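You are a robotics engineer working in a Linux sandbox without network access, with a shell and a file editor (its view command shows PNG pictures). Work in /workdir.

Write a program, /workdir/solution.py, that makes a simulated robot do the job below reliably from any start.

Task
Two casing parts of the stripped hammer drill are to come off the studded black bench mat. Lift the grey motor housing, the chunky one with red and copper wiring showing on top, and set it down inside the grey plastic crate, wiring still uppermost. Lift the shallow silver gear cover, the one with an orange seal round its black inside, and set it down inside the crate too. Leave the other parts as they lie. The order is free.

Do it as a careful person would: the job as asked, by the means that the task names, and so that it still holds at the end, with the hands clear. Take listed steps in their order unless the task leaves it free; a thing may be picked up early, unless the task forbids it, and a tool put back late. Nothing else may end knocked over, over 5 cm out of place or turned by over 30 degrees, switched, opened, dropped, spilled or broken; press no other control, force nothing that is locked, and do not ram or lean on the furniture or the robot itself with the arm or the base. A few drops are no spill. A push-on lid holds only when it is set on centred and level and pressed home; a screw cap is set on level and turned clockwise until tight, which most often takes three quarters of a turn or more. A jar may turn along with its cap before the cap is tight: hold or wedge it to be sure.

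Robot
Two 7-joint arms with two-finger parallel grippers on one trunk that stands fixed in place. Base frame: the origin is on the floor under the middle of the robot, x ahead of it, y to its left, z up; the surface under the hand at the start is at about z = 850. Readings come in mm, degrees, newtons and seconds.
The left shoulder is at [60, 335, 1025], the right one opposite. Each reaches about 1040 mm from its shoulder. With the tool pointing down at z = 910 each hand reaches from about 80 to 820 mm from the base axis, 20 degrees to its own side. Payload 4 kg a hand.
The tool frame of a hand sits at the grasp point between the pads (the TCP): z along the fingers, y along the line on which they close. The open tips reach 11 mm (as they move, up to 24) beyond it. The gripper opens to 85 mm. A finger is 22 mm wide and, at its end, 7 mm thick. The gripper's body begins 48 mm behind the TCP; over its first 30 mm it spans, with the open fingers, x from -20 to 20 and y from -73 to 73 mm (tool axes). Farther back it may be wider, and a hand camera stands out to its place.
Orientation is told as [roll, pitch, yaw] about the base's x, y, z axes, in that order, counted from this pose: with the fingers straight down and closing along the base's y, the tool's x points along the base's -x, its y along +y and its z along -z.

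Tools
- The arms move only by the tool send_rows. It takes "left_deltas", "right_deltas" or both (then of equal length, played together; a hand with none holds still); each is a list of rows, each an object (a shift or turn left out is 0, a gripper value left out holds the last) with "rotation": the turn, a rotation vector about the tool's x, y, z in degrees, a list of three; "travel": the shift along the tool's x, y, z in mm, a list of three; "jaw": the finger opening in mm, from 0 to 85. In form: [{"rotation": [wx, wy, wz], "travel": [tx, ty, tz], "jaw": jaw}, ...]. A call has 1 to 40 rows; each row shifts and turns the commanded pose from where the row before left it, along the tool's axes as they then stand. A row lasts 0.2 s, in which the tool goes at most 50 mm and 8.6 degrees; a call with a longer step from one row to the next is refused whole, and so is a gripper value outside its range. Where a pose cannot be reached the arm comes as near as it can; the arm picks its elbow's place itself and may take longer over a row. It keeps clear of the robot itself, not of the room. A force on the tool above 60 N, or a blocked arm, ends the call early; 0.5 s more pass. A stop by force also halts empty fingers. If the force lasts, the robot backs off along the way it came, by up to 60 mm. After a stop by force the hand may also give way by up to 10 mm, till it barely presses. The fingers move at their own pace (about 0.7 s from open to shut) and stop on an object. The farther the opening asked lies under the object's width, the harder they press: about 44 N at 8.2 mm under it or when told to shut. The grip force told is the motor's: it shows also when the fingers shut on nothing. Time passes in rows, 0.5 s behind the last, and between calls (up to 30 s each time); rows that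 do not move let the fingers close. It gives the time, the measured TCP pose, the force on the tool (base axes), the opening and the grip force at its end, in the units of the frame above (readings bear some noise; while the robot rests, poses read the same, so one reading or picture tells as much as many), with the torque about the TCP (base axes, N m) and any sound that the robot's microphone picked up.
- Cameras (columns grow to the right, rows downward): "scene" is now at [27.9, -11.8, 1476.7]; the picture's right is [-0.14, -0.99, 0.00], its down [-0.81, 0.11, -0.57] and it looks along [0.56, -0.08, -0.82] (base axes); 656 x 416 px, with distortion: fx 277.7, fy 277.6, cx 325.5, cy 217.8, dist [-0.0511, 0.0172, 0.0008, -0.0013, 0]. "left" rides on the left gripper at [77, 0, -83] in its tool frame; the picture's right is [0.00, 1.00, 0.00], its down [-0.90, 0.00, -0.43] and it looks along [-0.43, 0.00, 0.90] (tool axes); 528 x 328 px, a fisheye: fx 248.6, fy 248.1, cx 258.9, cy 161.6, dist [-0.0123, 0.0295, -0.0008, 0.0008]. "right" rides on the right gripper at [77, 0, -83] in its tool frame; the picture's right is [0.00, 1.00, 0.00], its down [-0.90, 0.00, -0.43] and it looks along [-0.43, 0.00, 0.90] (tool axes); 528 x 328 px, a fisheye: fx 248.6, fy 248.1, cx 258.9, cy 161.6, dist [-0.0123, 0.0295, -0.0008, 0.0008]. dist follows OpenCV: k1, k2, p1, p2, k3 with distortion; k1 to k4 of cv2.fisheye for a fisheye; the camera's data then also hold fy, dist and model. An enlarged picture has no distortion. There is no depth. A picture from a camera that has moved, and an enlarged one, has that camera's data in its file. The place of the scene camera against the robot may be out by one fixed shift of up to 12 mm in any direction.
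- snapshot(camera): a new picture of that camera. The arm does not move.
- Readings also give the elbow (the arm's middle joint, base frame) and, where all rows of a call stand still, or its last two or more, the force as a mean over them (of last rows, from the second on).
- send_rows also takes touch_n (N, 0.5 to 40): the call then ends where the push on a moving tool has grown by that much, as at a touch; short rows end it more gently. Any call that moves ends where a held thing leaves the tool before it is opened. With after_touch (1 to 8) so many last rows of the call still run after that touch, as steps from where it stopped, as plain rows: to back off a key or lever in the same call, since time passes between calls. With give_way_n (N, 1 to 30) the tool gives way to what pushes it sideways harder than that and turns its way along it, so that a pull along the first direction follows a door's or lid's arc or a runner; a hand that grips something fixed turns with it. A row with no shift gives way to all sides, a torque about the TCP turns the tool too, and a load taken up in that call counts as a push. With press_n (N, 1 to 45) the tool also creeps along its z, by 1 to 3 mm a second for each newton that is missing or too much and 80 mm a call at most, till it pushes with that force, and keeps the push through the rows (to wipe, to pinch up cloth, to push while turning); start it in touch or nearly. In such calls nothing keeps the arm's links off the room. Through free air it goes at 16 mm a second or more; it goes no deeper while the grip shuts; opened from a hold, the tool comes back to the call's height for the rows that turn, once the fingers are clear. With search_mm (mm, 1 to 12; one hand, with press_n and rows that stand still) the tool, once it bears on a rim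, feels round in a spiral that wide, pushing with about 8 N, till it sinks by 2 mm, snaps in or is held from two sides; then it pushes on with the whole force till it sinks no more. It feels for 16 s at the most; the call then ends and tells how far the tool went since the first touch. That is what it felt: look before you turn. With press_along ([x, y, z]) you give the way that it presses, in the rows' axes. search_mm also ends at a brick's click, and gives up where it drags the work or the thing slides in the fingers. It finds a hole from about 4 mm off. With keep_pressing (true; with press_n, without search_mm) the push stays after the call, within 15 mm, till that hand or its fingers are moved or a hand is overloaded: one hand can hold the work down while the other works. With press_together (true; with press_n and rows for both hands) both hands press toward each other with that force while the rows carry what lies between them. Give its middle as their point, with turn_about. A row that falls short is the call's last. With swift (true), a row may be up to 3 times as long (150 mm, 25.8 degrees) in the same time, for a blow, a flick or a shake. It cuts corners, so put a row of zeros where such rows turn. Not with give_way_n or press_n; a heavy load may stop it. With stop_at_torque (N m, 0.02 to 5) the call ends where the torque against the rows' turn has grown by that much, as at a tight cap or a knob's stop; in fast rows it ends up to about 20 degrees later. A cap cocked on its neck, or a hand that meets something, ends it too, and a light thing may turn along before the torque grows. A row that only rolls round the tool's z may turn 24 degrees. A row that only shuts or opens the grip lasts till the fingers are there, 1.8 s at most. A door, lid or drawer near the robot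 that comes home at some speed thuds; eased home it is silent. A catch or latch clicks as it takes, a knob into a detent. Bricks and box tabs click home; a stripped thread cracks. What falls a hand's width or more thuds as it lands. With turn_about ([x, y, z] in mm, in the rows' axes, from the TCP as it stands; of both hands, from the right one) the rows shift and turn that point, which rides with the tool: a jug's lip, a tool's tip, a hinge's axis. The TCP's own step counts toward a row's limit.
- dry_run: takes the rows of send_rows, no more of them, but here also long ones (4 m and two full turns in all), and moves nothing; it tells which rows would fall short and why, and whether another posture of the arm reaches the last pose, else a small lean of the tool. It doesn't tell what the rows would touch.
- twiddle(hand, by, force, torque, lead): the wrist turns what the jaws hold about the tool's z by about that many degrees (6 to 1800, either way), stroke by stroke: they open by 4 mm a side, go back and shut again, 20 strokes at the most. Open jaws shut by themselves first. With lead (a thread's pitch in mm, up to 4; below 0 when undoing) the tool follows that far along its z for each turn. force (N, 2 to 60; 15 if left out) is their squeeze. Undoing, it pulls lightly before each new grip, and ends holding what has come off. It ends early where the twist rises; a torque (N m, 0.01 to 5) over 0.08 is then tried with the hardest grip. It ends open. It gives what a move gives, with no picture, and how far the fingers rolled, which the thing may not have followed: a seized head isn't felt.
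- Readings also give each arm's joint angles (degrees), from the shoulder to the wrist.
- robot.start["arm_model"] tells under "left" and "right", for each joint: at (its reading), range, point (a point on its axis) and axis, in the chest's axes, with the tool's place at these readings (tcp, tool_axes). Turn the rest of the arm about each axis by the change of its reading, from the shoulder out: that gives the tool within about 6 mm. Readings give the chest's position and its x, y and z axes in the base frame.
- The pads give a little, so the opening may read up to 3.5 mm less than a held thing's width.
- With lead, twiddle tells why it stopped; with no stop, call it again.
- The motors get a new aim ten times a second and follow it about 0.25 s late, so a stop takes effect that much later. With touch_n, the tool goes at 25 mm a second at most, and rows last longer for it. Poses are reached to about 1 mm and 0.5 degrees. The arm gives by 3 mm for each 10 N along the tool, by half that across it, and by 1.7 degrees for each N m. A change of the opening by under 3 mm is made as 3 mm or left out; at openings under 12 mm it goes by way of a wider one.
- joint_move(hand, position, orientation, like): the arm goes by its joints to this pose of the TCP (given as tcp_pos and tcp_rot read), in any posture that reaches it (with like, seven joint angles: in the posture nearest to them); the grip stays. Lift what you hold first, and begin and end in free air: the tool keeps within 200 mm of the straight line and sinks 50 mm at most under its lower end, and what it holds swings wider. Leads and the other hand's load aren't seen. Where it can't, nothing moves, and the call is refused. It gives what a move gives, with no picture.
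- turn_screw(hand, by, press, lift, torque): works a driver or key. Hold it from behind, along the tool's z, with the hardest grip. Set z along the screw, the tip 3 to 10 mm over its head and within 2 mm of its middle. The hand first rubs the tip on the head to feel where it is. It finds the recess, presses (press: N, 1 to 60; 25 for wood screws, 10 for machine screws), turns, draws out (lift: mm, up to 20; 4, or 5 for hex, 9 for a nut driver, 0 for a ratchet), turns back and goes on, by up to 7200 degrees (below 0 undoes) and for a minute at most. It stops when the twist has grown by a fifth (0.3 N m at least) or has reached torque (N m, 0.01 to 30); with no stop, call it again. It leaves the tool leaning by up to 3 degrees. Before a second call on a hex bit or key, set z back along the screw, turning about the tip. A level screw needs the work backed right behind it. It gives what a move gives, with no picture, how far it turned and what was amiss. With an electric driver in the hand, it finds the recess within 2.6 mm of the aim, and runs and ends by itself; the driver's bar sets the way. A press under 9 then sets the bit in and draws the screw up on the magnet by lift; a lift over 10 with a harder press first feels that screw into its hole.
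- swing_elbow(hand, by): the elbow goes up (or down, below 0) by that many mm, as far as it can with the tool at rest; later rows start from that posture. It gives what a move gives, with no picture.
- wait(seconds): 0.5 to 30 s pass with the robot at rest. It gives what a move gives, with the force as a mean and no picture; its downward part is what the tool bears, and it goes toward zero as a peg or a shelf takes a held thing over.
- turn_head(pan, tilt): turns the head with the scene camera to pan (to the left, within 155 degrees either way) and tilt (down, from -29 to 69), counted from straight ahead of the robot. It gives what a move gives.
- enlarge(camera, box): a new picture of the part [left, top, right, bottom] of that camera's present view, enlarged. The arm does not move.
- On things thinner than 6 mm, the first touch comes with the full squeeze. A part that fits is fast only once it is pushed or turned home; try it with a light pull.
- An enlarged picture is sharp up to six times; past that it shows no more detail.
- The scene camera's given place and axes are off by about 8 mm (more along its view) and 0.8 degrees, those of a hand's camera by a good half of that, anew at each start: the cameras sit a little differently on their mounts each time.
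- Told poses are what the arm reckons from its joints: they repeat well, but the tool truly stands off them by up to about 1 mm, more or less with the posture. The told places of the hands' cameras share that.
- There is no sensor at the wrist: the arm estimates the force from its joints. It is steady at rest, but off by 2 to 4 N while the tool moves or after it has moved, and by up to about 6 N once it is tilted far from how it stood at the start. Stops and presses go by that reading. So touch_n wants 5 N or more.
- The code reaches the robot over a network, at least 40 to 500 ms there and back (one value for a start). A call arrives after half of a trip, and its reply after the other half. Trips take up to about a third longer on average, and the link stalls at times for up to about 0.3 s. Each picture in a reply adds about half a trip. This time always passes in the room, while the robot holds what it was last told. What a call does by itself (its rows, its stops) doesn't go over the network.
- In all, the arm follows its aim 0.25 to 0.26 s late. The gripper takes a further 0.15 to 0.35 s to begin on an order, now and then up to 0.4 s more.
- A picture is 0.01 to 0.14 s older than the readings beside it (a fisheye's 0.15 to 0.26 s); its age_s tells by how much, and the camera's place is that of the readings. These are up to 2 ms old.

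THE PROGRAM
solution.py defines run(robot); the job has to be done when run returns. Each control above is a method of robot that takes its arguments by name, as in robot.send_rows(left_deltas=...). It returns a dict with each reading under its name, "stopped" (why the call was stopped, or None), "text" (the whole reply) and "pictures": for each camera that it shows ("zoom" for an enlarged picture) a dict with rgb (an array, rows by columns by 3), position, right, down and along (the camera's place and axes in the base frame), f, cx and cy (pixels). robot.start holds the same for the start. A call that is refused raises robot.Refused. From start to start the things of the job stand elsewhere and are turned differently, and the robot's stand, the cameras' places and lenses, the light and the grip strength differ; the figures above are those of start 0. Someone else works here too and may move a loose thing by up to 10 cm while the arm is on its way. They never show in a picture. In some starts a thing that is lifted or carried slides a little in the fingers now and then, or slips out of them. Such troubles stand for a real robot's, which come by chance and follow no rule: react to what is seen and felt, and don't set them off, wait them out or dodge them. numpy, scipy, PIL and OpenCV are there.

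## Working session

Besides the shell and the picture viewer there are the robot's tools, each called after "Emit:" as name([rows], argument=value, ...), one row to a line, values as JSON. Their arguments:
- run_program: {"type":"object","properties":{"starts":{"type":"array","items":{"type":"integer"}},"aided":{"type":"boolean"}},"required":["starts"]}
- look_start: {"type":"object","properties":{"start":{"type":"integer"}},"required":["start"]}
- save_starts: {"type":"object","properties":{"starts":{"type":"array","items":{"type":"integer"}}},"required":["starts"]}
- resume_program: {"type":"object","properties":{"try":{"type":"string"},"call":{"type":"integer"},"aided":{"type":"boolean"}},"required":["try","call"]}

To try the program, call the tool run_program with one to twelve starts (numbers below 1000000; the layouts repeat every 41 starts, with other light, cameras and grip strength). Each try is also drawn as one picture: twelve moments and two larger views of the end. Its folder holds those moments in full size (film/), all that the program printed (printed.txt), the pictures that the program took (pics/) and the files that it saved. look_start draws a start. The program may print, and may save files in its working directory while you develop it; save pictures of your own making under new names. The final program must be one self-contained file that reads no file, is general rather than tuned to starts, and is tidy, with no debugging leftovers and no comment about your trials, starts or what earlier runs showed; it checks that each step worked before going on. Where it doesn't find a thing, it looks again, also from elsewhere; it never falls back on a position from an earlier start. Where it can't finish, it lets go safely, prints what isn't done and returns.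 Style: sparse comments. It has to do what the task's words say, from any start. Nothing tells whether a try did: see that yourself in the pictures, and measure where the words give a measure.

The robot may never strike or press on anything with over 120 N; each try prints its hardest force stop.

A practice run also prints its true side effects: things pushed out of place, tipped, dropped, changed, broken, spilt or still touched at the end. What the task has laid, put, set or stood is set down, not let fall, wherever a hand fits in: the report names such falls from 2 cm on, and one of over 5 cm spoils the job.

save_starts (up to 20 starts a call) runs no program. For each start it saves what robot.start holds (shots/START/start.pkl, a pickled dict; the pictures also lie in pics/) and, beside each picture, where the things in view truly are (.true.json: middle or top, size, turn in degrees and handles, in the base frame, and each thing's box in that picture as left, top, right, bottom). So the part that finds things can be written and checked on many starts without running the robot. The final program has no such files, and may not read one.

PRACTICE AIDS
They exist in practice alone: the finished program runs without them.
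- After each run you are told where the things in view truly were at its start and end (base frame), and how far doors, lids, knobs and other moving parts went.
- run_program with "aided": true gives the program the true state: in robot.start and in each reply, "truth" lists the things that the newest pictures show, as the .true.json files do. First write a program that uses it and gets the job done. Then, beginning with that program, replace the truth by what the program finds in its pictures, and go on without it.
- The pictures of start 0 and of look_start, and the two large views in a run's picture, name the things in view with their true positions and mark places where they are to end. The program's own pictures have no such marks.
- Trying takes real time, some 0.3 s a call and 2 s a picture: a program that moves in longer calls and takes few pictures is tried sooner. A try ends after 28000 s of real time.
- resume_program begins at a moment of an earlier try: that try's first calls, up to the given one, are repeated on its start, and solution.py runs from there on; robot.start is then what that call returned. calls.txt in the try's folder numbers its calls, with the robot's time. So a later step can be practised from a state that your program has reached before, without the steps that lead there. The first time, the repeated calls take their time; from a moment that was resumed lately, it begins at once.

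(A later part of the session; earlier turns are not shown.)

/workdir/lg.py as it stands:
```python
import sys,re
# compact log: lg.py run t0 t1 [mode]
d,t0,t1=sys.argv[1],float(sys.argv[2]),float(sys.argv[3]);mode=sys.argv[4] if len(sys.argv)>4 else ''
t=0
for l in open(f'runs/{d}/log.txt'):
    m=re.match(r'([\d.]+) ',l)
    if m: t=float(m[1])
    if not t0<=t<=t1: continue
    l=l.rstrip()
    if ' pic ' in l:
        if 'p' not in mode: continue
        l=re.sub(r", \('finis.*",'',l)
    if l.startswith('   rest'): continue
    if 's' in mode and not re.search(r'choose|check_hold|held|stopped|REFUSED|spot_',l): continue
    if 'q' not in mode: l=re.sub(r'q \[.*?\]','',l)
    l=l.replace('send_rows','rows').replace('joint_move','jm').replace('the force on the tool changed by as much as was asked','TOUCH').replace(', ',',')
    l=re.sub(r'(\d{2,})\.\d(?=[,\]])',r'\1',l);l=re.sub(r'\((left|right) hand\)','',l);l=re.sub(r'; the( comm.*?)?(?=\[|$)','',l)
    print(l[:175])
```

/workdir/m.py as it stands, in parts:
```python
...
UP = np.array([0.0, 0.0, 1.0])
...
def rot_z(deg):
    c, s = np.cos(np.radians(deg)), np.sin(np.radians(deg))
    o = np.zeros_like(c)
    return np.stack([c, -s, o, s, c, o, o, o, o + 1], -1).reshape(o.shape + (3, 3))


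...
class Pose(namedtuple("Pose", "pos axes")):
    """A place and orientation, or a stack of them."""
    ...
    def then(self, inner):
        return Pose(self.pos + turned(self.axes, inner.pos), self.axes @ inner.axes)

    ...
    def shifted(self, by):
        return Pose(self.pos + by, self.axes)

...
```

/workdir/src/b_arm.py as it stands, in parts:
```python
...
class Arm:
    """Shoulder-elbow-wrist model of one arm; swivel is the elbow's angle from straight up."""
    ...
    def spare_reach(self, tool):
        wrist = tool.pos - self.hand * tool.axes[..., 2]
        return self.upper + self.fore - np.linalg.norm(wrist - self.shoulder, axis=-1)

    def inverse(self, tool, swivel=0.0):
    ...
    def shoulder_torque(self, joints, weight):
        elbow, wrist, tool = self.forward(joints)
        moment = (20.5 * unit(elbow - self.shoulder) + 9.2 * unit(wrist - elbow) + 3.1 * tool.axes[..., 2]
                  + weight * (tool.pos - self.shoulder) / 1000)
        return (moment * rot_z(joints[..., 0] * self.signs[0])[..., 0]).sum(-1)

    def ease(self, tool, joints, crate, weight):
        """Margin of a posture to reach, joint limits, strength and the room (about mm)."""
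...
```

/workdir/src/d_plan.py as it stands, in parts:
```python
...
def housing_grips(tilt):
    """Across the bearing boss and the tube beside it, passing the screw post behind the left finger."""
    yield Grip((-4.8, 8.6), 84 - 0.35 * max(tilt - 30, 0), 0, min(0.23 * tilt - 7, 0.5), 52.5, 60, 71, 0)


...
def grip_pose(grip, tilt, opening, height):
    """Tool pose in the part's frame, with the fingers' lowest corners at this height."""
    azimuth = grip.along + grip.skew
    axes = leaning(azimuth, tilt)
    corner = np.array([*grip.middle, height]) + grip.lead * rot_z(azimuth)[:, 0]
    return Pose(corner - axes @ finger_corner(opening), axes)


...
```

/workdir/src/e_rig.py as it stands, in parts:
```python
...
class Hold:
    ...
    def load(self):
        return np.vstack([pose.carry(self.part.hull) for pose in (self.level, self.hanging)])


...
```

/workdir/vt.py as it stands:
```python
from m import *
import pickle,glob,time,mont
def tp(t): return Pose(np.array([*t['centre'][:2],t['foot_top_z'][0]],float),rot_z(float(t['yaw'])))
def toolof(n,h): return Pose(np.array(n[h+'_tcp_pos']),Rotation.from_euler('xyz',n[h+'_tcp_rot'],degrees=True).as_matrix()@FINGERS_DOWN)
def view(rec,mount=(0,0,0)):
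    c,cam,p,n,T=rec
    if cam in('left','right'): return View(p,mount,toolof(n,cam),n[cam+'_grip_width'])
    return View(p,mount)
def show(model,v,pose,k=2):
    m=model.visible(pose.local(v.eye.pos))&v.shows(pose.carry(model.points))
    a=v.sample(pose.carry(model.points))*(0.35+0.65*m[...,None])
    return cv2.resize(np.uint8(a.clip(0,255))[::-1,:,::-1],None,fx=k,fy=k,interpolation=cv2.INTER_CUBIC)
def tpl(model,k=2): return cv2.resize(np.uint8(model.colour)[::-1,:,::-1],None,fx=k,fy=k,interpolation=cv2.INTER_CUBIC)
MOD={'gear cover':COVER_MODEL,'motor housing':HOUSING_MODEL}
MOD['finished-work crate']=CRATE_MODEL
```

```bash
cd /workdir && python lg.py 033_start8 100 900 | cut -c1-170 | sed -n 1,200p
```

```text
108.0 jm right [400,-299,1220] [0.2,20,-174] F [-0.7,-1.3,-1.4] w 85.1 0.0 
   saw finis [0.87,0.8,0.79,0.7,0.61,0.74] ([376,-304,853],-87.2) ('err',[0.4,-2.9,3.7],-179.2)
   survey None
   spot_in_crate ([391,-394,862],13,'m',32,'risk',323.5)
   next_spot ([391,-394,862],13,'m',32,'risk',323.5)
   spot_in_crate ([391,-394,862],13,'m',32,'risk',581.2)
   next_spot ([391,-394,862],13,'m',32,'risk',581.2)
   choose_pick ('left',236,'skew',20,'tilt',50,'sw',0.0,-43.2)
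116.5 jm right [495,-213,1224] [0.1,15,-165] F [-0.3,-1.0,0.3] w 85.1 0.2 
120.8 jm right [285,-754,1215] [-0.2,14,118] F [0.5,1.0,-0.9] w 85.1 0.0 
125.0 jm left [494,213,1224] [-0.2,15,164] F [-0.8,2.3,0.1] w 85.1 0.1 
129.2 jm left [835,-84,972] [-0.1,50,147] F [-0.1,2.0,-2.4] w 85.1 0.1 
130.9 rows left [834,-84,973] [-0.1,50,147] F [-0.1,2.0,-2.8] w 27.2 0.2 
133.2 rows left [835,-84,972] [40,33,-155] F [-1.1,1.4,-1.3] w 27.2 0.1 
   saw gear  [0.69] ([923,-98,853],70.1) ('err',[-4.9,-1.1,3.1],0.1)
137.9 rows left [835,-84,972] [-39,32,89] F [-0.3,2.6,-1.1] w 27.2 0.0 
   saw gear  [0.64] ([922,-97,854],70.4) ('err',[-5.5,-0.9,4.4],0.4)
141.1 rows left [835,-84,973] [0.0,50,147] F [-0.1,0.3,-2.0] w 27.2 0.1 
   saw gear  [0.68] ([924,-96,854],69.9) ('err',[-3.8,0.6,4.7],-0.1)
   calibrate {'left': [0.8,-2.3,5.5]}
   saw gear  [0.69] ([926,-100,850],70.1) ('err',[-1.4,-3.3,0.0],0.1)
145.3 rows left [896,-119,917] [-0.3,50,145] F [0.9,0.3,-2.1] w 27.2 0.0 
   saw gear  [0.73] ([927,-101,848],70.5) ('err',[-0.7,-4.4,-1.5],0.5)
147.0 rows left [896,-121,912] [-0.3,50,146] F [0.8,0.8,-1.8] w 27.2 0.0 
151.1 rows left [897,-121,891] [0.3,50,146] F [-1.7,1.3,-1.6] w 27.2 0.3  stopped in row 17 : TOUCH
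152.1 rows left [896,-120,891] [0.0,49,146] F [-1.0,1.4,-3.1] w 27.2 0.2 
153.6 rows left [896,-120,894] [-0.3,49,146] F [0.4,0.0,-0.8] w 6.1 23.9 
155.6 rows left [896,-120,894] [-0.1,49,146] F [-0.6,0.9,-2.3] w 18.1 0.0 
158.0 rows left [881,-112,973] [-0.1,49,146] F [0.3,0.9,-0.7] w 18.1 0.1 
   saw gear  [0.78] ([919,-99,850],84.0) ('err',[-0.2,-3.6,0.0],-0.0)
   spot_in_crate ([351,-396,862],3.0,'m',26,'risk',328.2)
   next_spot ([351,-396,862],3.0,'m',26,'risk',328.2)
   spot_in_crate ([391,-394,862],13,'m',32,'risk',326.1)
   next_spot ([391,-394,862],13,'m',32,'risk',326.1)
   choose_pick ('right',236,'skew',35,'tilt',38,'sw',0.0,-18.0)
165.3 jm left [494,213,1225] [0.2,15,165] F [0.6,-0.1,-2.4] w 18.1 0.0 
169.6 jm left [285,753,1215] [-0.1,14,-118] F [-1.2,1.0,-1.9] w 18.1 0.1 
173.8 jm right [494,-213,1225] [0.2,15,-164] F [-1.3,-0.7,-1.0] w 85.1 0.0 
176.9 jm right [843,-123,987] [0.3,38,175] F [-0.6,-0.2,-1.3] w 85.1 0.1 
178.6 rows right [844,-123,987] [0.2,38,175] F [-0.7,-0.2,-1.3] w 27.2 0.0 
180.8 rows right [844,-124,987] [29,25,-133] F [-1.3,-1.5,-2.3] w 27.6 0.0 
   saw gear  [0.73] ([918,-95,856],83.8) ('err',[-1.9,0.9,6.0],-0.2)
185.4 rows right [844,-122,987] [-29,25,123] F [0.3,-0.8,-2.0] w 27.2 0.1 
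   saw gear  [0.69] ([914,-99,854],84.3) ('err',[-5.9,-3.7,4.6],0.3)
188.5 rows right [844,-123,986] [0.4,37,175] F [0.2,-0.4,-0.6] w 27.6 0.1 
   saw gear  [0.73] ([916,-99,855],84.3) ('err',[-3.5,-3.0,5.2],0.3)
   calibrate {'left': [0.8,-2.3,5.5],'right': [-2.7,1.0,5.6]}
   saw gear  [0.72] ([917,-95,850],84.2) ('err',[-2.8,0.3,0.1],0.2)
192.2 rows right [894,-124,920] [-0.1,38,175] F [0.8,0.1,-0.7] w 27.2 0.1 
   saw gear  [0.74] ([917,-95,849],84.6) ('err',[-2.9,0.3,-0.6],0.6)
193.9 rows right [894,-123,914] [-0.1,38,175] F [-0.1,-1.1,-1.0] w 27.2 0.1 
197.8 rows right [893,-123,890] [0.3,37,176] F [-1.2,-0.4,-0.5] w 27.2 0.0  stopped in row 16 : TOUCH
198.7 rows right [893,-124,892] [-0.3,37,175] F [0.3,-0.4,-1.8] w 27.6 0.1 
200.1 rows right [894,-125,895] [0.1,38,175] F [-0.1,-1.2,2.3] w 6.1 24.8 
201.2 rows right [893,-124,891] [0.0,38,175] F [-1.1,-0.5,-1.4] w 18.1 0.1 
202.9 rows right [893,-124,974] [0.0,38,175] F [-1.4,-0.8,-1.2] w 18.1 0.1 
   saw gear  [0.78] ([908,-96,849],104.2) ('err',[-2.5,-0.5,-0.6],1.2)
   spot_in_crate ([351,-396,862],3.0,'m',26,'risk',321.2)
   next_spot ([351,-396,862],3.0,'m',26,'risk',321.2)
   spot_in_crate ([401,-394,862],13,'m',32,'risk',316.7)
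   next_spot ([401,-394,862],13,'m',32,'risk',316.7)
   choose_pick ('right',236,'skew',35,'tilt',38,'sw',0.0,-18.0)
209.8 jm right [845,-145,988] [0.1,38,-165] F [0.7,-1.6,-1.2] w 18.1 0.0 
211.1 rows right [845,-145,987] [0.1,38,-165] F [0.6,-1.5,-1.3] w 26.8 0.0 
   saw gear  [0.72] ([907,-96,849],104.0) ('err',[-3.7,-0.4,-0.6],1.0)
214.2 rows right [894,-130,919] [0.1,38,-165] F [-0.7,-0.6,-0.9] w 26.8 0.0 
   saw gear  [0.73] ([908,-97,849],104.5) ('err',[-3.0,-1.2,-0.3],1.5)
215.8 rows right [896,-131,920] [0.0,38,-164] F [-0.3,-0.8,-0.8] w 26.8 0.0 
   saw gear  [0.73] ([907,-96,849],104.5) ('err',[-3.1,-0.9,-0.6],1.5)
217.2 rows right [896,-132,914] [0.1,38,-164] F [0.3,-1.2,-0.2] w 26.8 0.1 
221.1 rows right [896,-131,890] [0.0,37,-164] F [-0.7,-1.7,1.9] w 26.8 0.2  stopped in row 16 : TOUCH
222.1 rows right [895,-132,892] [-0.6,38,-164] F [-1.0,-0.9,-2.2] w 26.8 0.0 
223.6 rows right [895,-133,893] [-0.7,38,-165] F [0.6,-1.7,1.2] w 6.1 24.0 
225.0 rows right [895,-132,890] [-0.1,38,-164] F [-0.1,-1.8,0.0] w 18.1 0.0 
226.7 rows right [895,-132,975] [-0.1,38,-164] F [-0.3,-1.7,-3.4] w 18.1 0.1 
   saw gear  [0.77] ([894,-101,849],133.1) ('err',[-2.2,-2.0,-0.7],1.1)
   spot_in_crate ([351,-396,862],3.0,'m',27,'risk',326.8)
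   next_spot ([351,-396,862],3.0,'m',27,'risk',326.8)
   spot_in_crate ([391,-394,862],13,'m',32,'risk',316.5)
   next_spot ([391,-394,862],13,'m',32,'risk',316.5)
   choose_pick ('right',236,'skew',0,'tilt',32,'sw',0.0,-15.6)
232.4 jm right [853,-140,993] [-0.1,32,-170] F [-0.4,-0.7,-2.0] w 18.1 0.0 
233.4 rows right [853,-140,993] [-0.1,32,-170] F [-0.4,-0.9,-1.6] w 22.0 0.1 
   saw gear  [0.72] ([894,-100,849],132.5) ('err',[-2.8,-1.6,-0.5],0.5)
236.5 rows right [896,-134,920] [-0.1,32,-171] F [-0.7,-1.4,-1.0] w 22.0 0.1 
   saw gear  [0.74] ([894,-100,848],133.1) ('err',[-2.9,-1.6,-1.2],1.1)
238.1 rows right [896,-132,914] [0.5,32,-170] F [-0.4,-0.8,-1.1] w 22.0 0.0 
242.2 rows right [897,-133,890] [-0.6,32,-171] F [-0.3,-0.3,-0.3] w 22.0 0.0  stopped in row 17 : TOUCH
243.1 rows right [897,-132,890] [0.3,32,-170] F [-0.2,-2.3,1.8] w 21.7 0.2 
244.3 rows right [896,-130,891] [-0.2,31,-171] F [-1.7,-0.3,2.7] w 6.1 23.6 
   saw gear  [0.67] ([894,-99,848],133.0) ('err',[-1.8,-1.5,-1.4],0.0)
   spot_in_crate ([391,-394,862],13,'m',32,'risk',319.7)
   next_spot ([391,-394,862],13,'m',32,'risk',319.7)
248.6 rows right [897,-132,924] [0.5,31,-170] F [-0.6,-1.4,-3.9] w 5.1 23.4 
250.3 rows right [895,-130,930] [-0.2,31,-171] F [-0.3,-1.1,-2.6] w 5.1 23.6 
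   held 0.68 [894,-103,886] tilt 9.0
   check_hold 3.4
254.8 rows right [819,-222,950] [-0.2,31,-171] F [0.2,-0.9,-2.7] w 5.1 23.4 
   held 0.69 [818,-195,905] tilt 9.0
   check_hold 4.1
260.7 rows right [573,-347,1096] [-0.3,31,145] F [-0.3,0.2,-4.5] w 5.1 22.9 
   held 0.72 [591,-326,1051] tilt 8.9
   check_hold 3.9
   crate_has_moved False
267.6 rows right [363,-379,1102] [-0.3,31,68] F [0.3,0.3,-3.1] w 5.1 23.0 
   held 0.63 [383,-391,1062] tilt 11.9
   check_hold -0.3
   crate_has_moved False
272.3 rows right [362,-381,947] [-0.2,32,68] F [0.6,1.2,-2.7] w 5.1 24.1 
275.7 rows right [362,-380,906] [-1.5,31,67] F [0.5,0.1,1.5] w 5.5 23.8  stopped in row 14 : TOUCH
276.9 rows right [362,-380,905] [-0.3,31,69] F [0.1,0.6,0.2] w 22.0 0.1 
279.4 rows right [362,-381,1070] [-0.4,31,68] F [-0.1,0.3,-0.8] w 22.0 0.1 
   saw gear  [0.71] ([390,-395,864],13.9) ('err',[-0.8,0.9,2.2],0.9)
   choose_pick ('left',np.float64(75.6),'skew',0,'tilt',54,'sw',60,-19.0)
287.5 jm right [494,-213,1224] [-0.1,14,-165] F [-1.6,-1.2,-1.2] w 22.0 0.1 
291.9 jm right [285,-754,1214] [-0.1,15,117] F [0.6,-0.2,-0.7] w 22.0 0.1 
296.1 jm left [494,213,1225] [-0.3,14,164] F [-0.8,1.8,-1.2] w 18.1 0.1 
301.8 jm left [803,257,1019] [0.1,53,165] F [0.4,-0.8,-2.8] w 18.1 0.2 
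303.3 rows left [803,257,1018] [0.0,53,165] F [0.1,0.5,-2.8] w 60.4 0.0 
   saw motor [0.6] ([872,231,848],-90.5) ('err',[0.2,-4.8,-1.2],-0.5)
306.2 rows left [873,238,969] [0.0,54,165] F [0.6,1.8,-4.0] w 60.4 0.0 
   saw motor [0.59] ([872,231,849],-90.6) ('err',[0.5,-4.7,-0.3],-0.6)
307.6 rows left [873,237,963] [0.0,54,164] F [-0.5,1.9,-3.5] w 60.4 0.0 
311.3 rows left [873,237,943] [-0.2,54,164] F [-1.4,1.9,-0.9] w 60.4 0.2  stopped in row 15 : TOUCH
312.1 rows left [872,237,942] [-0.2,54,164] F [0.2,1.2,1.1] w 60.4 0.2 
314.1 rows left [871,239,943] [-0.2,54,165] F [-2.0,3.2,3.1] w 52.4 25.1 
   saw motor [0.57] ([872,231,849],-90.5) ('err',[0.7,-4.6,-0.9],-0.5)
   spot_in_crate ([423,-242,862],-97,'m',11,'risk',566.0)
   spot_on_mat ([370,40,850],180,'m',29,'risk',216.9)
   next_spot ([370,40,850],180,'m',29,'risk',546.9)
318.0 rows left [871,239,973] [0.0,53,165] F [-0.6,0.8,-13] w 52.1 24.1 
319.2 rows left [871,239,1028] [0.0,54,165] F [0.9,3.0,-12] w 52.1 23.5 
   held 0.62 [897,227,933] tilt 17.9
   check_hold 1.4
325.6 rows left [596,437,1021] [-0.3,54,165] F [-0.7,3.0,-13] w 52.1 23.9 
   held 0.6 [621,425,926] tilt 17.4
   check_hold 1.1
330.0 rows left [476,263,1007] [-0.2,53,135] F [-1.3,-0.5,-13] w 52.1 23.9 
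   held 0.6 [490,241,912] tilt 16.0
   check_hold 1.5
335.6 rows left [379,41,1005] [-0.8,54,75] F [-1.9,0.2,-14] w 52.1 24.2 
   held 0.6 [368,17,910] tilt 15.2
   check_hold 1.8
337.4 rows left [377,40,992] [0.1,53,75] F [-0.9,1.1,-13] w 52.1 24.5 
340.5 rows left [377,37,958] [0.3,54,75] F [-3.1,0.4,-13] w 52.1 23.2  stopped in row 12 : TOUCH
   held 0.61 [366,19,862] tilt 11.1
   check_hold 2.2
343.3 rows left [377,37,958] [0.3,54,75] F [-2.9,-0.2,-2.6] w 60.4 0.0 
344.6 rows left [377,37,998] [0.3,54,75] F [-0.8,-0.5,-4.8] w 60.8 0.0 
   saw motor [0.59] ([367,20,849],-176.7) ('err',[-3.8,-3.0,-1.0],-0.7)
   spot_in_crate ([363,-225,862],-147,'m',31,'risk',294.6)
   next_spot ([363,-225,862],-147,'m',31,'risk',294.6)
   spot_in_crate ([363,-225,862],-47,'m',33,'risk',318.1)
   next_spot ([363,-225,862],-47,'m',33,'risk',318.1)
   choose_pick ('left',84,'skew',0,'tilt',10,'sw',0.0,22.0)
356.8 jm left [373,23,1053] [-0.2,9.9,87] F [-0.5,-0.6,-0.6] w 60.8 0.0 
357.6 rows left [373,23,1053] [-0.2,9.9,87] F [-0.8,-0.4,-0.5] w 60.8 0.2 
   saw motor [0.6] ([367,22,847],-176.5) ('err',[-3.3,-0.8,-2.8],-0.5)
360.8 rows left [372,11,968] [0.2,10,87] F [-1.1,1.1,-1.6] w 60.8 0.1 
   saw motor [0.53] ([367,21,847],-176.3) ('err',[-3.5,-1.6,-2.8],-0.3)
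362.5 rows left [371,10,963] [0.2,10,87] F [-0.1,1.1,-0.9] w 60.8 0.0 
365.9 rows left [373,9.3,944] [0.0,10,87] F [1.2,0.4,4.7] w 54.3 2.9  stopped in row 14 : TOUCH
367.3 rows left [373,9.7,942] [-0.1,10,87] F [1.3,-1.8,1.1] w 60.0 0.2 
369.0 rows left [373,9.9,944] [-0.5,9.8,87] F [-0.9,-0.8,3.0] w 53.2 24.0 
   saw motor [0.56] ([367,21,847],-176.5) ('err',[-3.2,-1.4,-2.7],-0.5)
   spot_in_crate ([363,-225,862],-147,'m',31,'risk',295.2)
   next_spot ([363,-225,862],-147,'m',31,'risk',295.2)
372.2 rows left [372,11,975] [-0.1,9.7,87] F [-2.1,-0.7,-13] w 52.8 23.9 
373.9 rows left [374,9.6,1091] [-0.4,9.9,87] F [-0.9,-0.8,-13] w 52.8 24.1 
   held 0.44 [367,5.6,996] tilt 11.4
   check_hold 1.2
380.2 rows left [368,-225,1156] [-0.7,9.8,116] F [-1.4,-0.4,-12] w 52.8 24.5 
   held 0.47 [363,-231,1060] tilt 10.9
   check_hold 1.5
   crate_has_moved False
389.9 rows left [373,-232,1001] [-0.4,10,117] F [-1.7,0.3,-13] w 52.8 23.5 
393.8 rows left [373,-233,957] [-0.2,9.7,117] F [-1.6,0.7,-6.8] w 52.8 23.8  stopped in row 16 : TOUCH
395.8 rows left [373,-233,956] [-0.2,9.7,116] F [-0.8,0.2,-0.3] w 60.8 0.1 
397.8 rows left [372,-233,1068] [-0.2,9.7,116] F [-1.9,2.0,-1.2] w 60.8 0.1 
   saw motor [0.62] ([362,-226,860],-147.5) ('err',[-2.7,-1.6,-2.0],0.5)
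401.7 jm left [494,213,1224] [0.2,15,165] F [-0.1,1.2,-0.7] w 60.8 0.1 
405.9 jm left [285,754,1215] [-0.1,14,-118] F [0.9,0.7,-1.4] w 60.8 0.1 
410.0 jm right [494,-213,1224] [0.0,15,-165] F [-0.9,-1.5,-0.1] w 22.0 0.1 
412.6 jm right [397,-303,1220] [0.0,20,-175] F [-0.1,-1.1,-1.1] w 22.0 0.0 
   saw gear  [0.67] ([388,-394,866],13.8) ('err',[-2.8,1.4,4.3],0.8)
   saw motor [0.66] ([360,-225,859],-147.7) ('err',[-4.5,-0.2,-2.2],0.3)
415.9 jm right [495,-213,1224] [0.1,15,-165] F [-1.2,0.2,-1.0] w 22.0 0.1 
420.2 jm right [285,-752,1215] [0.0,15,118] F [0.8,-0.2,-0.3] w 22.0 0.0 
```

```bash
cd /workdir && for d in runs/02[0-9]_* runs/03[0-2]_*; do b=$(basename $d); [ -f $d/pics.pkl ] && python hl.py $b 2>/dev/null; done | cut -c1-230
```

```text
== 025_start0
120.4 gear  r N43 tilt34 |0,0d,w6.1 s41 |5,8d,w5.3(4.2) s82 |4,7d,w5.3(3.0) j324 j265 LOST z1109
== 025_start3
83.8 gear  r N33 tilt24 |0,0d,w6.0 s42 |4,8d,w5.2(4.2) s88 |5,8d,w5.2(4.4) j191 j164 j148 |13,15d,w5.2(4.4) s88 LOST z1025
177.5 motor l N33 tilt26 |0,0d,w52.8 s42 |2,9d,w52.8(1.1) s81 |1,10d,w52.8(0.7) j482 |1,10d,w52.8(1.1) s106 LOST z964
240.3 motor r N34 tilt10 |0,0d,w52.8 s42 |1,7d,w52.8(0.8) s110 LOST z1096
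274.8 motor r N33 tilt10 |0,0d,w52.8 s42 |1,8d,w52.8(0.6) s156 |0,8d,w52.8(0.2) j265 |7,11d,w52.5(6.6) s158 s37 s0
== 026_start0
122.6 gear  r N42 tilt34 |0,0d,w6.1 s75 LOST z968
155.6 gear  r N43 tilt36 |0,0d,w5.7 s116 |8,9d,w5.3(8.7) s75 s37 s1
187.3 gear  r N43 tilt36 |0,0d,w6.1 s116 |4,7d,w5.3(4.4) j329 j278 |4,7d,w5.3(5.6) s155 s33 s1
276.6 motor l N43 tilt40 |0,0d,w52.8 s117 |1,9d,w52.8(0.6) j248 j213 |8,11d,w52.1(6.1) s69 s25 s1
337.1 motor r N43 tilt10 |0,0d,w52.8 s64 LOST z1007
360.2 motor r N43 tilt10 |0,0d,w52.8 s56 LOST z1000
383.3 motor r N42 tilt14 |0,0d,w52.8 s187 |1,7d,w52.8(1.7) j252 |1,7d,w52.8(1.4) s153 s33 s0
== 026_start13
98.4 gear  r N20 tilt36 |0,0d,w6.1 s119 |5,9d,w5.1(-5.5) j472 LOST z1106
302.9 motor l N21 tilt54 |0,0d,w52.4 s57 LOST z999
340.9 motor l N21 tilt54 |0,0d,w52.4 s113 |1,15d,w52.0(0.9) j168 j143 j144 |3,14d,w51.7(1.7) s72 s26 s1
385.7 motor l N20 tilt10 |0,0d,w52.7 s187 |2,15d,w52.7(-1.1) j148 LOST z1186
== 026_start2
88.8 gear  l N42 tilt22 |0,0d,w5.9 s120 |5,8d,w5.2(5.1) j198 j126 j125 j151 |9,10d,w5.2(9.9) s154 s36 s0
153.1 motor l N42 tilt26 |0,0d,w52.9 s117 |1,9d,w52.9(1.6) j236 j202 |11,12d,w51.4(10.5) s70 s22 s1
215.1 motor r N44 tilt10 |0,0d,w52.9 s117 |1,7d,w52.9(0.8) j152 j104 j109 |1,8d,w52.9(0.8) s153 s39 s1
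== 026_start24
151.5 gear  r N30 tilt46 |0,0d,w5.9 s121 |5,8d,w5.3(4.4) j432 |4,8d,w5.3(3.9) s154 s39 s1
244.6 motor l N30 tilt54 |0,0d,w52.4 s116 |1,16d,w52.1(0.2) j191 j100 j93 j90 j189 |2,15d,w52.1(0.4) s74 s27 s1
318.7 motor r N31 tilt10 |0,0d,w52.7 s186 |1,14d,w52.7(0.5) j166 j145 |2,14d,w52.7(0.8) s153 s39 s1
== 026_start8
272.7 gear  r N24 tilt40 |0,0d,w6.1 s119 |4,9d,w5.1(5.5) j231 j205 j191 |9,9d,w5.1(7.7) s152 s36 s2
357.5 motor l N25 tilt54 |0,0d,w52.4 s117 |2,13d,w52.1(0.6) j189 j99 j95 j90 j189 |2,14d,w52.1(1.2) s72 s28 s0
407.6 motor l N24 tilt10 |0,0d,w52.8 s187 |1,13d,w52.8(-0.6) j280 |2,14d,w52.8(0.1) s154 s39 s1
== 032_start0
== 032_start13
== 032_start19
== 032_start8
```

```bash
cd /workdir && grep -n " pic " runs/033_start13/log.txt | awk '$1 ~ /:(29[0-9]|3[0-9][0-9])\./' | cut -c1-200; cat t8.py; cat vt.py; ls runs/033_start13/pics | head -5
```

```text
219:294.0 pic 51 right [('motor', [872.0, 136.0, 894.0], -90.0, 0), ('gear ', [587.0, -352.0, 1073.0], -91.0, 11), ('finis', [366.0, -290.0, 935.0], 88.0, 0)]
222:294.0 pic 52 scene [('motor', [872.0, 136.0, 894.0], -90.0, 0), ('gear ', [587.0, -352.0, 1073.0], -91.0, 11), ('finis', [366.0, -290.0, 935.0], 88.0, 0)]
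227:299.5 pic 53 right [('motor', [872.0, 136.0, 894.0], -90.0, 0), ('gear ', [619.0, -318.0, 864.0], -101.0, 178), ('finis', [366.0, -290.0, 935.0], 88.0, 0)]
230:312.7 pic 54 right [('motor', [872.0, 136.0, 894.0], -90.0, 0), ('gear ', [619.0, -318.0, 864.0], -101.0, 178), ('finis', [366.0, -290.0, 935.0], 88.0, 0)]
233:322.6 pic 55 right [('motor', [872.0, 136.0, 894.0], -90.0, 0), ('gear ', [619.0, -318.0, 864.0], -101.0, 178), ('finis', [366.0, -290.0, 935.0], 88.0, 0)]
236:334.7 pic 56 right [('motor', [872.0, 136.0, 894.0], -90.0, 0), ('gear ', [619.0, -318.0, 864.0], -101.0, 178), ('finis', [366.0, -290.0, 935.0], 88.0, 0)]
239:344.8 pic 57 right [('motor', [872.0, 136.0, 894.0], -90.0, 0), ('gear ', [619.0, -318.0, 864.0], -101.0, 178), ('finis', [366.0, -290.0, 935.0], 88.0, 0)]
242:356.0 pic 58 right [('motor', [872.0, 136.0, 894.0], -90.0, 0), ('gear ', [619.0, -318.0, 864.0], -101.0, 178), ('finis', [366.0, -290.0, 935.0], 88.0, 0)]
245:369.1 pic 59 right [('motor', [872.0, 136.0, 894.0], -90.0, 0), ('gear ', [619.0, -318.0, 864.0], -101.0, 178), ('finis', [366.0, -290.0, 935.0], 88.0, 0)]
251:393.4 pic 60 left [('motor', [872.0, 136.0, 894.0], -90.0, 0), ('gear ', [619.0, -318.0, 864.0], -101.0, 178), ('finis', [366.0, -290.0, 935.0], 88.0, 0)]
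from vt import *
import sys
P=pickle.load(open(sys.argv[1]+'/pics.pkl','rb'))
mont.mont([P[int(i)][2]['rgb'][...,::-1].copy() for i in sys.argv[2:]],3,'v/a.png',1.1)
from m import *
import pickle,glob,time,mont
def tp(t): return Pose(np.array([*t['centre'][:2],t['foot_top_z'][0]],float),rot_z(float(t['yaw'])))
def toolof(n,h): return Pose(np.array(n[h+'_tcp_pos']),Rotation.from_euler('xyz',n[h+'_tcp_rot'],degrees=True).as_matrix()@FINGERS_DOWN)
def view(rec,mount=(0,0,0)):
    c,cam,p,n,T=rec
    if cam in('left','right'): return View(p,mount,toolof(n,cam),n[cam+'_grip_width'])
    return View(p,mount)
def show(model,v,pose,k=2):
    m=model.visible(pose.local(v.eye.pos))&v.shows(pose.carry(model.points))
    a=v.sample(pose.carry(model.points))*(0.35+0.65*m[...,None])
    return cv2.resize(np.uint8(a.clip(0,255))[::-1,:,::-1],None,fx=k,fy=k,interpolation=cv2.INTER_CUBIC)
def tpl(model,k=2): return cv2.resize(np.uint8(model.colour)[::-1,:,::-1],None,fx=k,fy=k,interpolation=cv2.INTER_CUBIC)
MOD={'gear cover':COVER_MODEL,'motor housing':HOUSING_MODEL}
MOD['finished-work crate']=CRATE_MODEL
000_left.json
000_left.png
000_right.json
000_right.png
000_scene.json
```

```bash
cd /workdir && python t8.py runs/033_start13 51 53 54 55 56 59
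```

```text
(no output)
```

View /workdir/v/a.png

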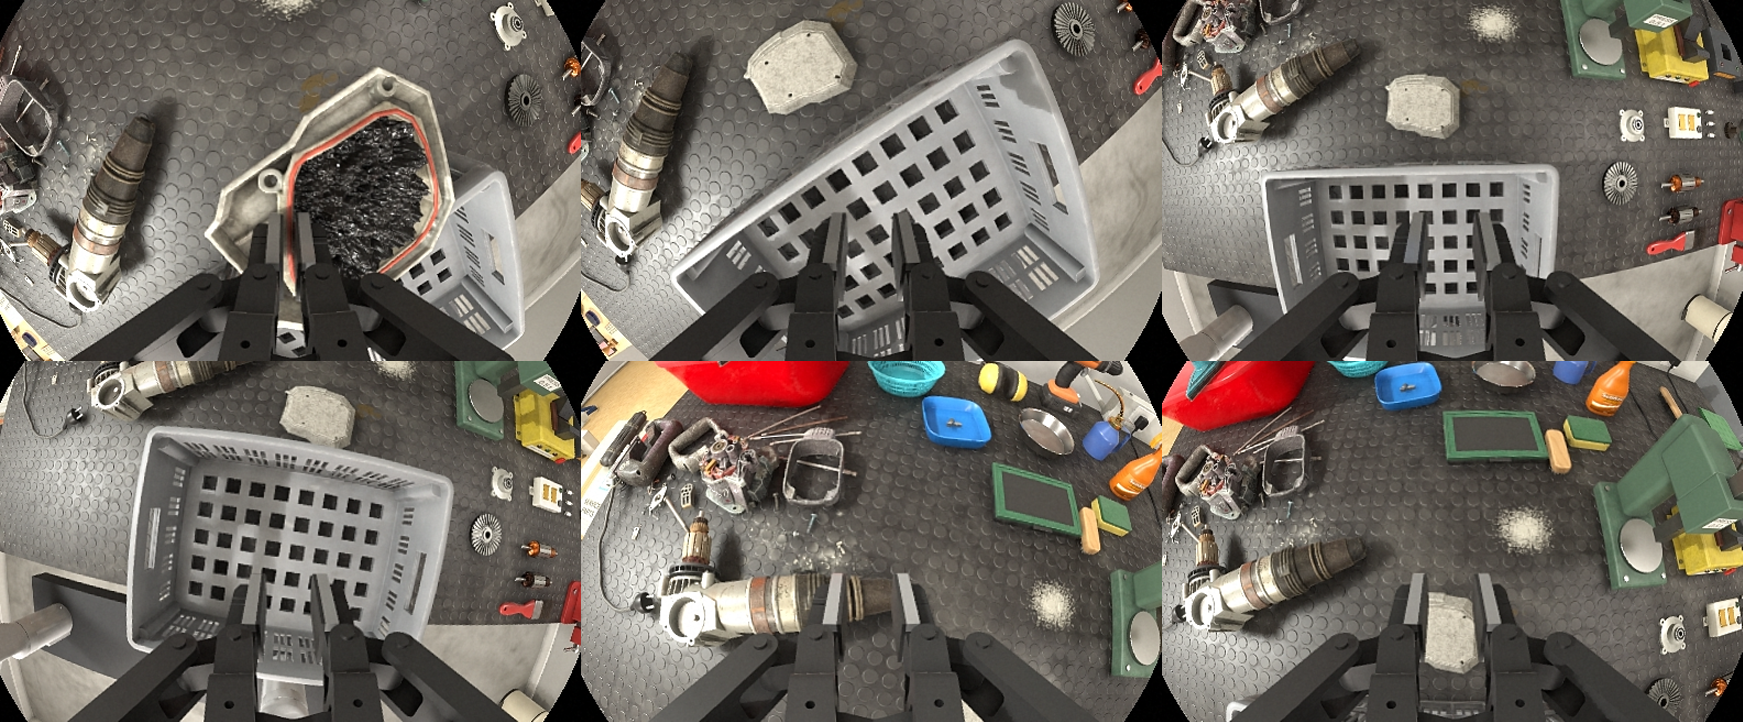

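```bash
cd /workdir && cat > t16.py <<'E'
from vt import *
S=pickle.load(open('shots/13/start.pkl','rb')) if glob.glob('shots/13/start.pkl') else None
arm=Arm(S,'left');print(arm.upper,arm.fore,arm.hand,arm.limits.tolist())
crate=Pose(np.array([366,-290,850.]),rot_z(88.))
for x,y in((872,136),(872,236),(897,140),(897,236),(920,140),(950,140),(972,186)):
    pose=Pose(np.array([x,y,850.]),rot_z(-90.))
    for tilt in(46.,54.,60.,66.):
        g=next(housing_grips(tilt));t=pose.then(grip_pose(g,tilt,g.width,g.floor)).shifted(30*UP)
        print(x,y,tilt,'spare',round(float(arm.spare_reach(t))),[ (sw,round(float(arm.shoulder_torque(arm.inverse(t,sw),10.5)),1),round(float(arm.shoulder_torque(arm.inverse(t,sw),0)),1),round(float(arm.ease(t,arm.inverse(t,sw),crate,0)))) for sw in(0.,60.,75.,90.)])
E
python t16.py; ls shots | tr '\n' ' '
```

```text
420.7403237152341 314.38333289155133 309.50016155084637 [[-175.0, 175.0], [-126.0, 126.0], [-175.0, 175.0], [2.0, 145.0], [-175.0, 175.0], [-117.0, 117.0], [-175.0, 175.0]]
872 136 46.0 spare 101 [(0.0, 35.2, 26.4, 23), (60.0, 33.7, 25.7, 47), (75.0, 33.7, 25.8, 40), (90.0, 33.9, 26.0, 32)]
872 136 54.0 spare 138 [(0.0, 34.3, 25.6, -11), (60.0, 32.1, 24.5, 46), (75.0, 32.0, 24.5, 38), (90.0, 32.3, 24.8, 29)]
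872 136 60.0 spare 163 [(0.0, 33.9, 25.2, -9), (60.0, 31.1, 23.8, 45), (75.0, 31.0, 23.8, 36), (90.0, 31.2, 24.0, 27)]
872 136 66.0 spare 182 [(0.0, 33.6, 25.0, 14), (60.0, 30.4, 23.3, 42), (75.0, 30.2, 23.2, 34), (90.0, 30.3, 23.4, 24)]
872 236 46.0 spare 115 [(0.0, 34.3, 25.7, 20), (60.0, 32.3, 24.7, 48), (75.0, 32.3, 24.9, 40), (90.0, 32.6, 25.2, 33)]
872 236 54.0 spare 151 [(0.0, 33.5, 25.0, -2), (60.0, 30.7, 23.6, 45), (75.0, 30.6, 23.7, 38), (90.0, 30.9, 24.0, 30)]
872 236 60.0 spare 173 [(0.0, 33.2, 24.7, 6), (60.0, 29.8, 23.0, 33), (75.0, 29.6, 23.0, 36), (90.0, 29.9, 23.2, 27)]
872 236 66.0 spare 191 [(0.0, 33.0, 24.5, 25), (60.0, 29.2, 22.6, 25), (75.0, 28.9, 22.5, 34), (90.0, 29.0, 22.7, 24)]
897 140 46.0 spare 78 [(0.0, 36.4, 27.4, 31), (60.0, 35.3, 26.9, 45), (75.0, 35.2, 26.9, 39), (90.0, 35.4, 27.1, 32)]
897 140 54.0 spare 115 [(0.0, 35.5, 26.6, -4), (60.0, 33.6, 25.6, 45), (75.0, 33.5, 25.6, 37), (90.0, 33.7, 25.8, 29)]
897 140 60.0 spare 139 [(0.0, 35.1, 26.1, -12), (60.0, 32.6, 24.9, 43), (75.0, 32.4, 24.9, 35), (90.0, 32.6, 25.0, 27)]
897 140 66.0 spare 159 [(0.0, 34.8, 25.9, 9), (60.0, 31.9, 24.3, 35), (75.0, 31.6, 24.3, 33), (90.0, 31.7, 24.4, 24)]
897 236 46.0 spare 91 [(0.0, 35.6, 26.8, 27), (60.0, 34.0, 26.0, 46), (75.0, 34.0, 26.1, 39), (90.0, 34.2, 26.3, 32)]
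897 236 54.0 spare 127 [(0.0, 34.8, 26.0, 2), (60.0, 32.4, 24.8, 44), (75.0, 32.3, 24.8, 38), (90.0, 32.5, 25.1, 29)]
897 236 60.0 spare 149 [(0.0, 34.4, 25.7, 4), (60.0, 31.4, 24.1, 30), (75.0, 31.2, 24.1, 36), (90.0, 31.4, 24.3, 27)]
897 236 66.0 spare 166 [(0.0, 34.2, 25.5, 21), (60.0, 30.7, 23.7, 20), (75.0, 30.4, 23.6, 33), (90.0, 30.5, 23.7, 24)]
920 140 46.0 spare 56 [(0.0, 37.6, 28.4, 39), (60.0, 36.8, 28.0, 43), (75.0, 36.8, 28.1, 38), (90.0, 36.9, 28.2, 32)]
920 140 54.0 spare 93 [(0.0, 36.7, 27.5, 3), (60.0, 35.1, 26.7, 43), (75.0, 35.0, 26.7, 36), (90.0, 35.2, 26.9, 29)]
920 140 60.0 spare 117 [(0.0, 36.2, 27.0, -13), (60.0, 34.1, 25.9, 39), (75.0, 33.9, 25.9, 35), (90.0, 34.0, 26.1, 27)]
920 140 66.0 spare 136 [(0.0, 35.9, 26.8, 4), (60.0, 33.3, 25.4, 30), (75.0, 33.0, 25.3, 32), (90.0, 33.1, 25.4, 24)]
950 140 46.0 spare 28 [(0.0, 39.3, 29.7, 31), (60.0, 38.9, 29.6, 32), (75.0, 38.9, 29.6, 32), (90.0, 39.0, 29.7, 31)]
950 140 54.0 spare 64 [(0.0, 38.3, 28.7, 14), (60.0, 37.1, 28.2, 41), (75.0, 37.0, 28.2, 35), (90.0, 37.1, 28.3, 29)]
950 140 60.0 spare 88 [(0.0, 37.8, 28.2, -7), (60.0, 36.1, 27.4, 36), (75.0, 35.9, 27.3, 33), (90.0, 36.0, 27.4, 26)]
950 140 66.0 spare 107 [(0.0, 37.4, 27.9, -2), (60.0, 35.2, 26.8, 24), (75.0, 34.9, 26.7, 31), (90.0, 35.0, 26.7, 24)]
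972 186 46.0 spare 14 [(0.0, 40.0, 30.3, 26), (60.0, 39.9, 30.3, 26), (75.0, 39.9, 30.3, 26), (90.0, 39.9, 30.4, 26)]
972 186 54.0 spare 50 [(0.0, 39.0, 29.3, 23), (60.0, 38.0, 28.9, 38), (75.0, 38.0, 28.9, 34), (90.0, 38.0, 29.0, 29)]
972 186 60.0 spare 72 [(0.0, 38.5, 28.9, 3), (60.0, 37.0, 28.1, 30), (75.0, 36.8, 28.0, 33), (90.0, 36.9, 28.1, 26)]
972 186 66.0 spare 90 [(0.0, 38.2, 28.6, 3), (60.0, 36.1, 27.5, 15), (75.0, 35.8, 27.4, 30), (90.0, 35.9, 27.4, 24)]
0 1 10 11 12 13 14 15 16 17 18 19 2 21 22 23 24 25 26 27 28 29 3 30 31 32 33 34 35 36 37 38 39 4 5 6 7 8 9 
```

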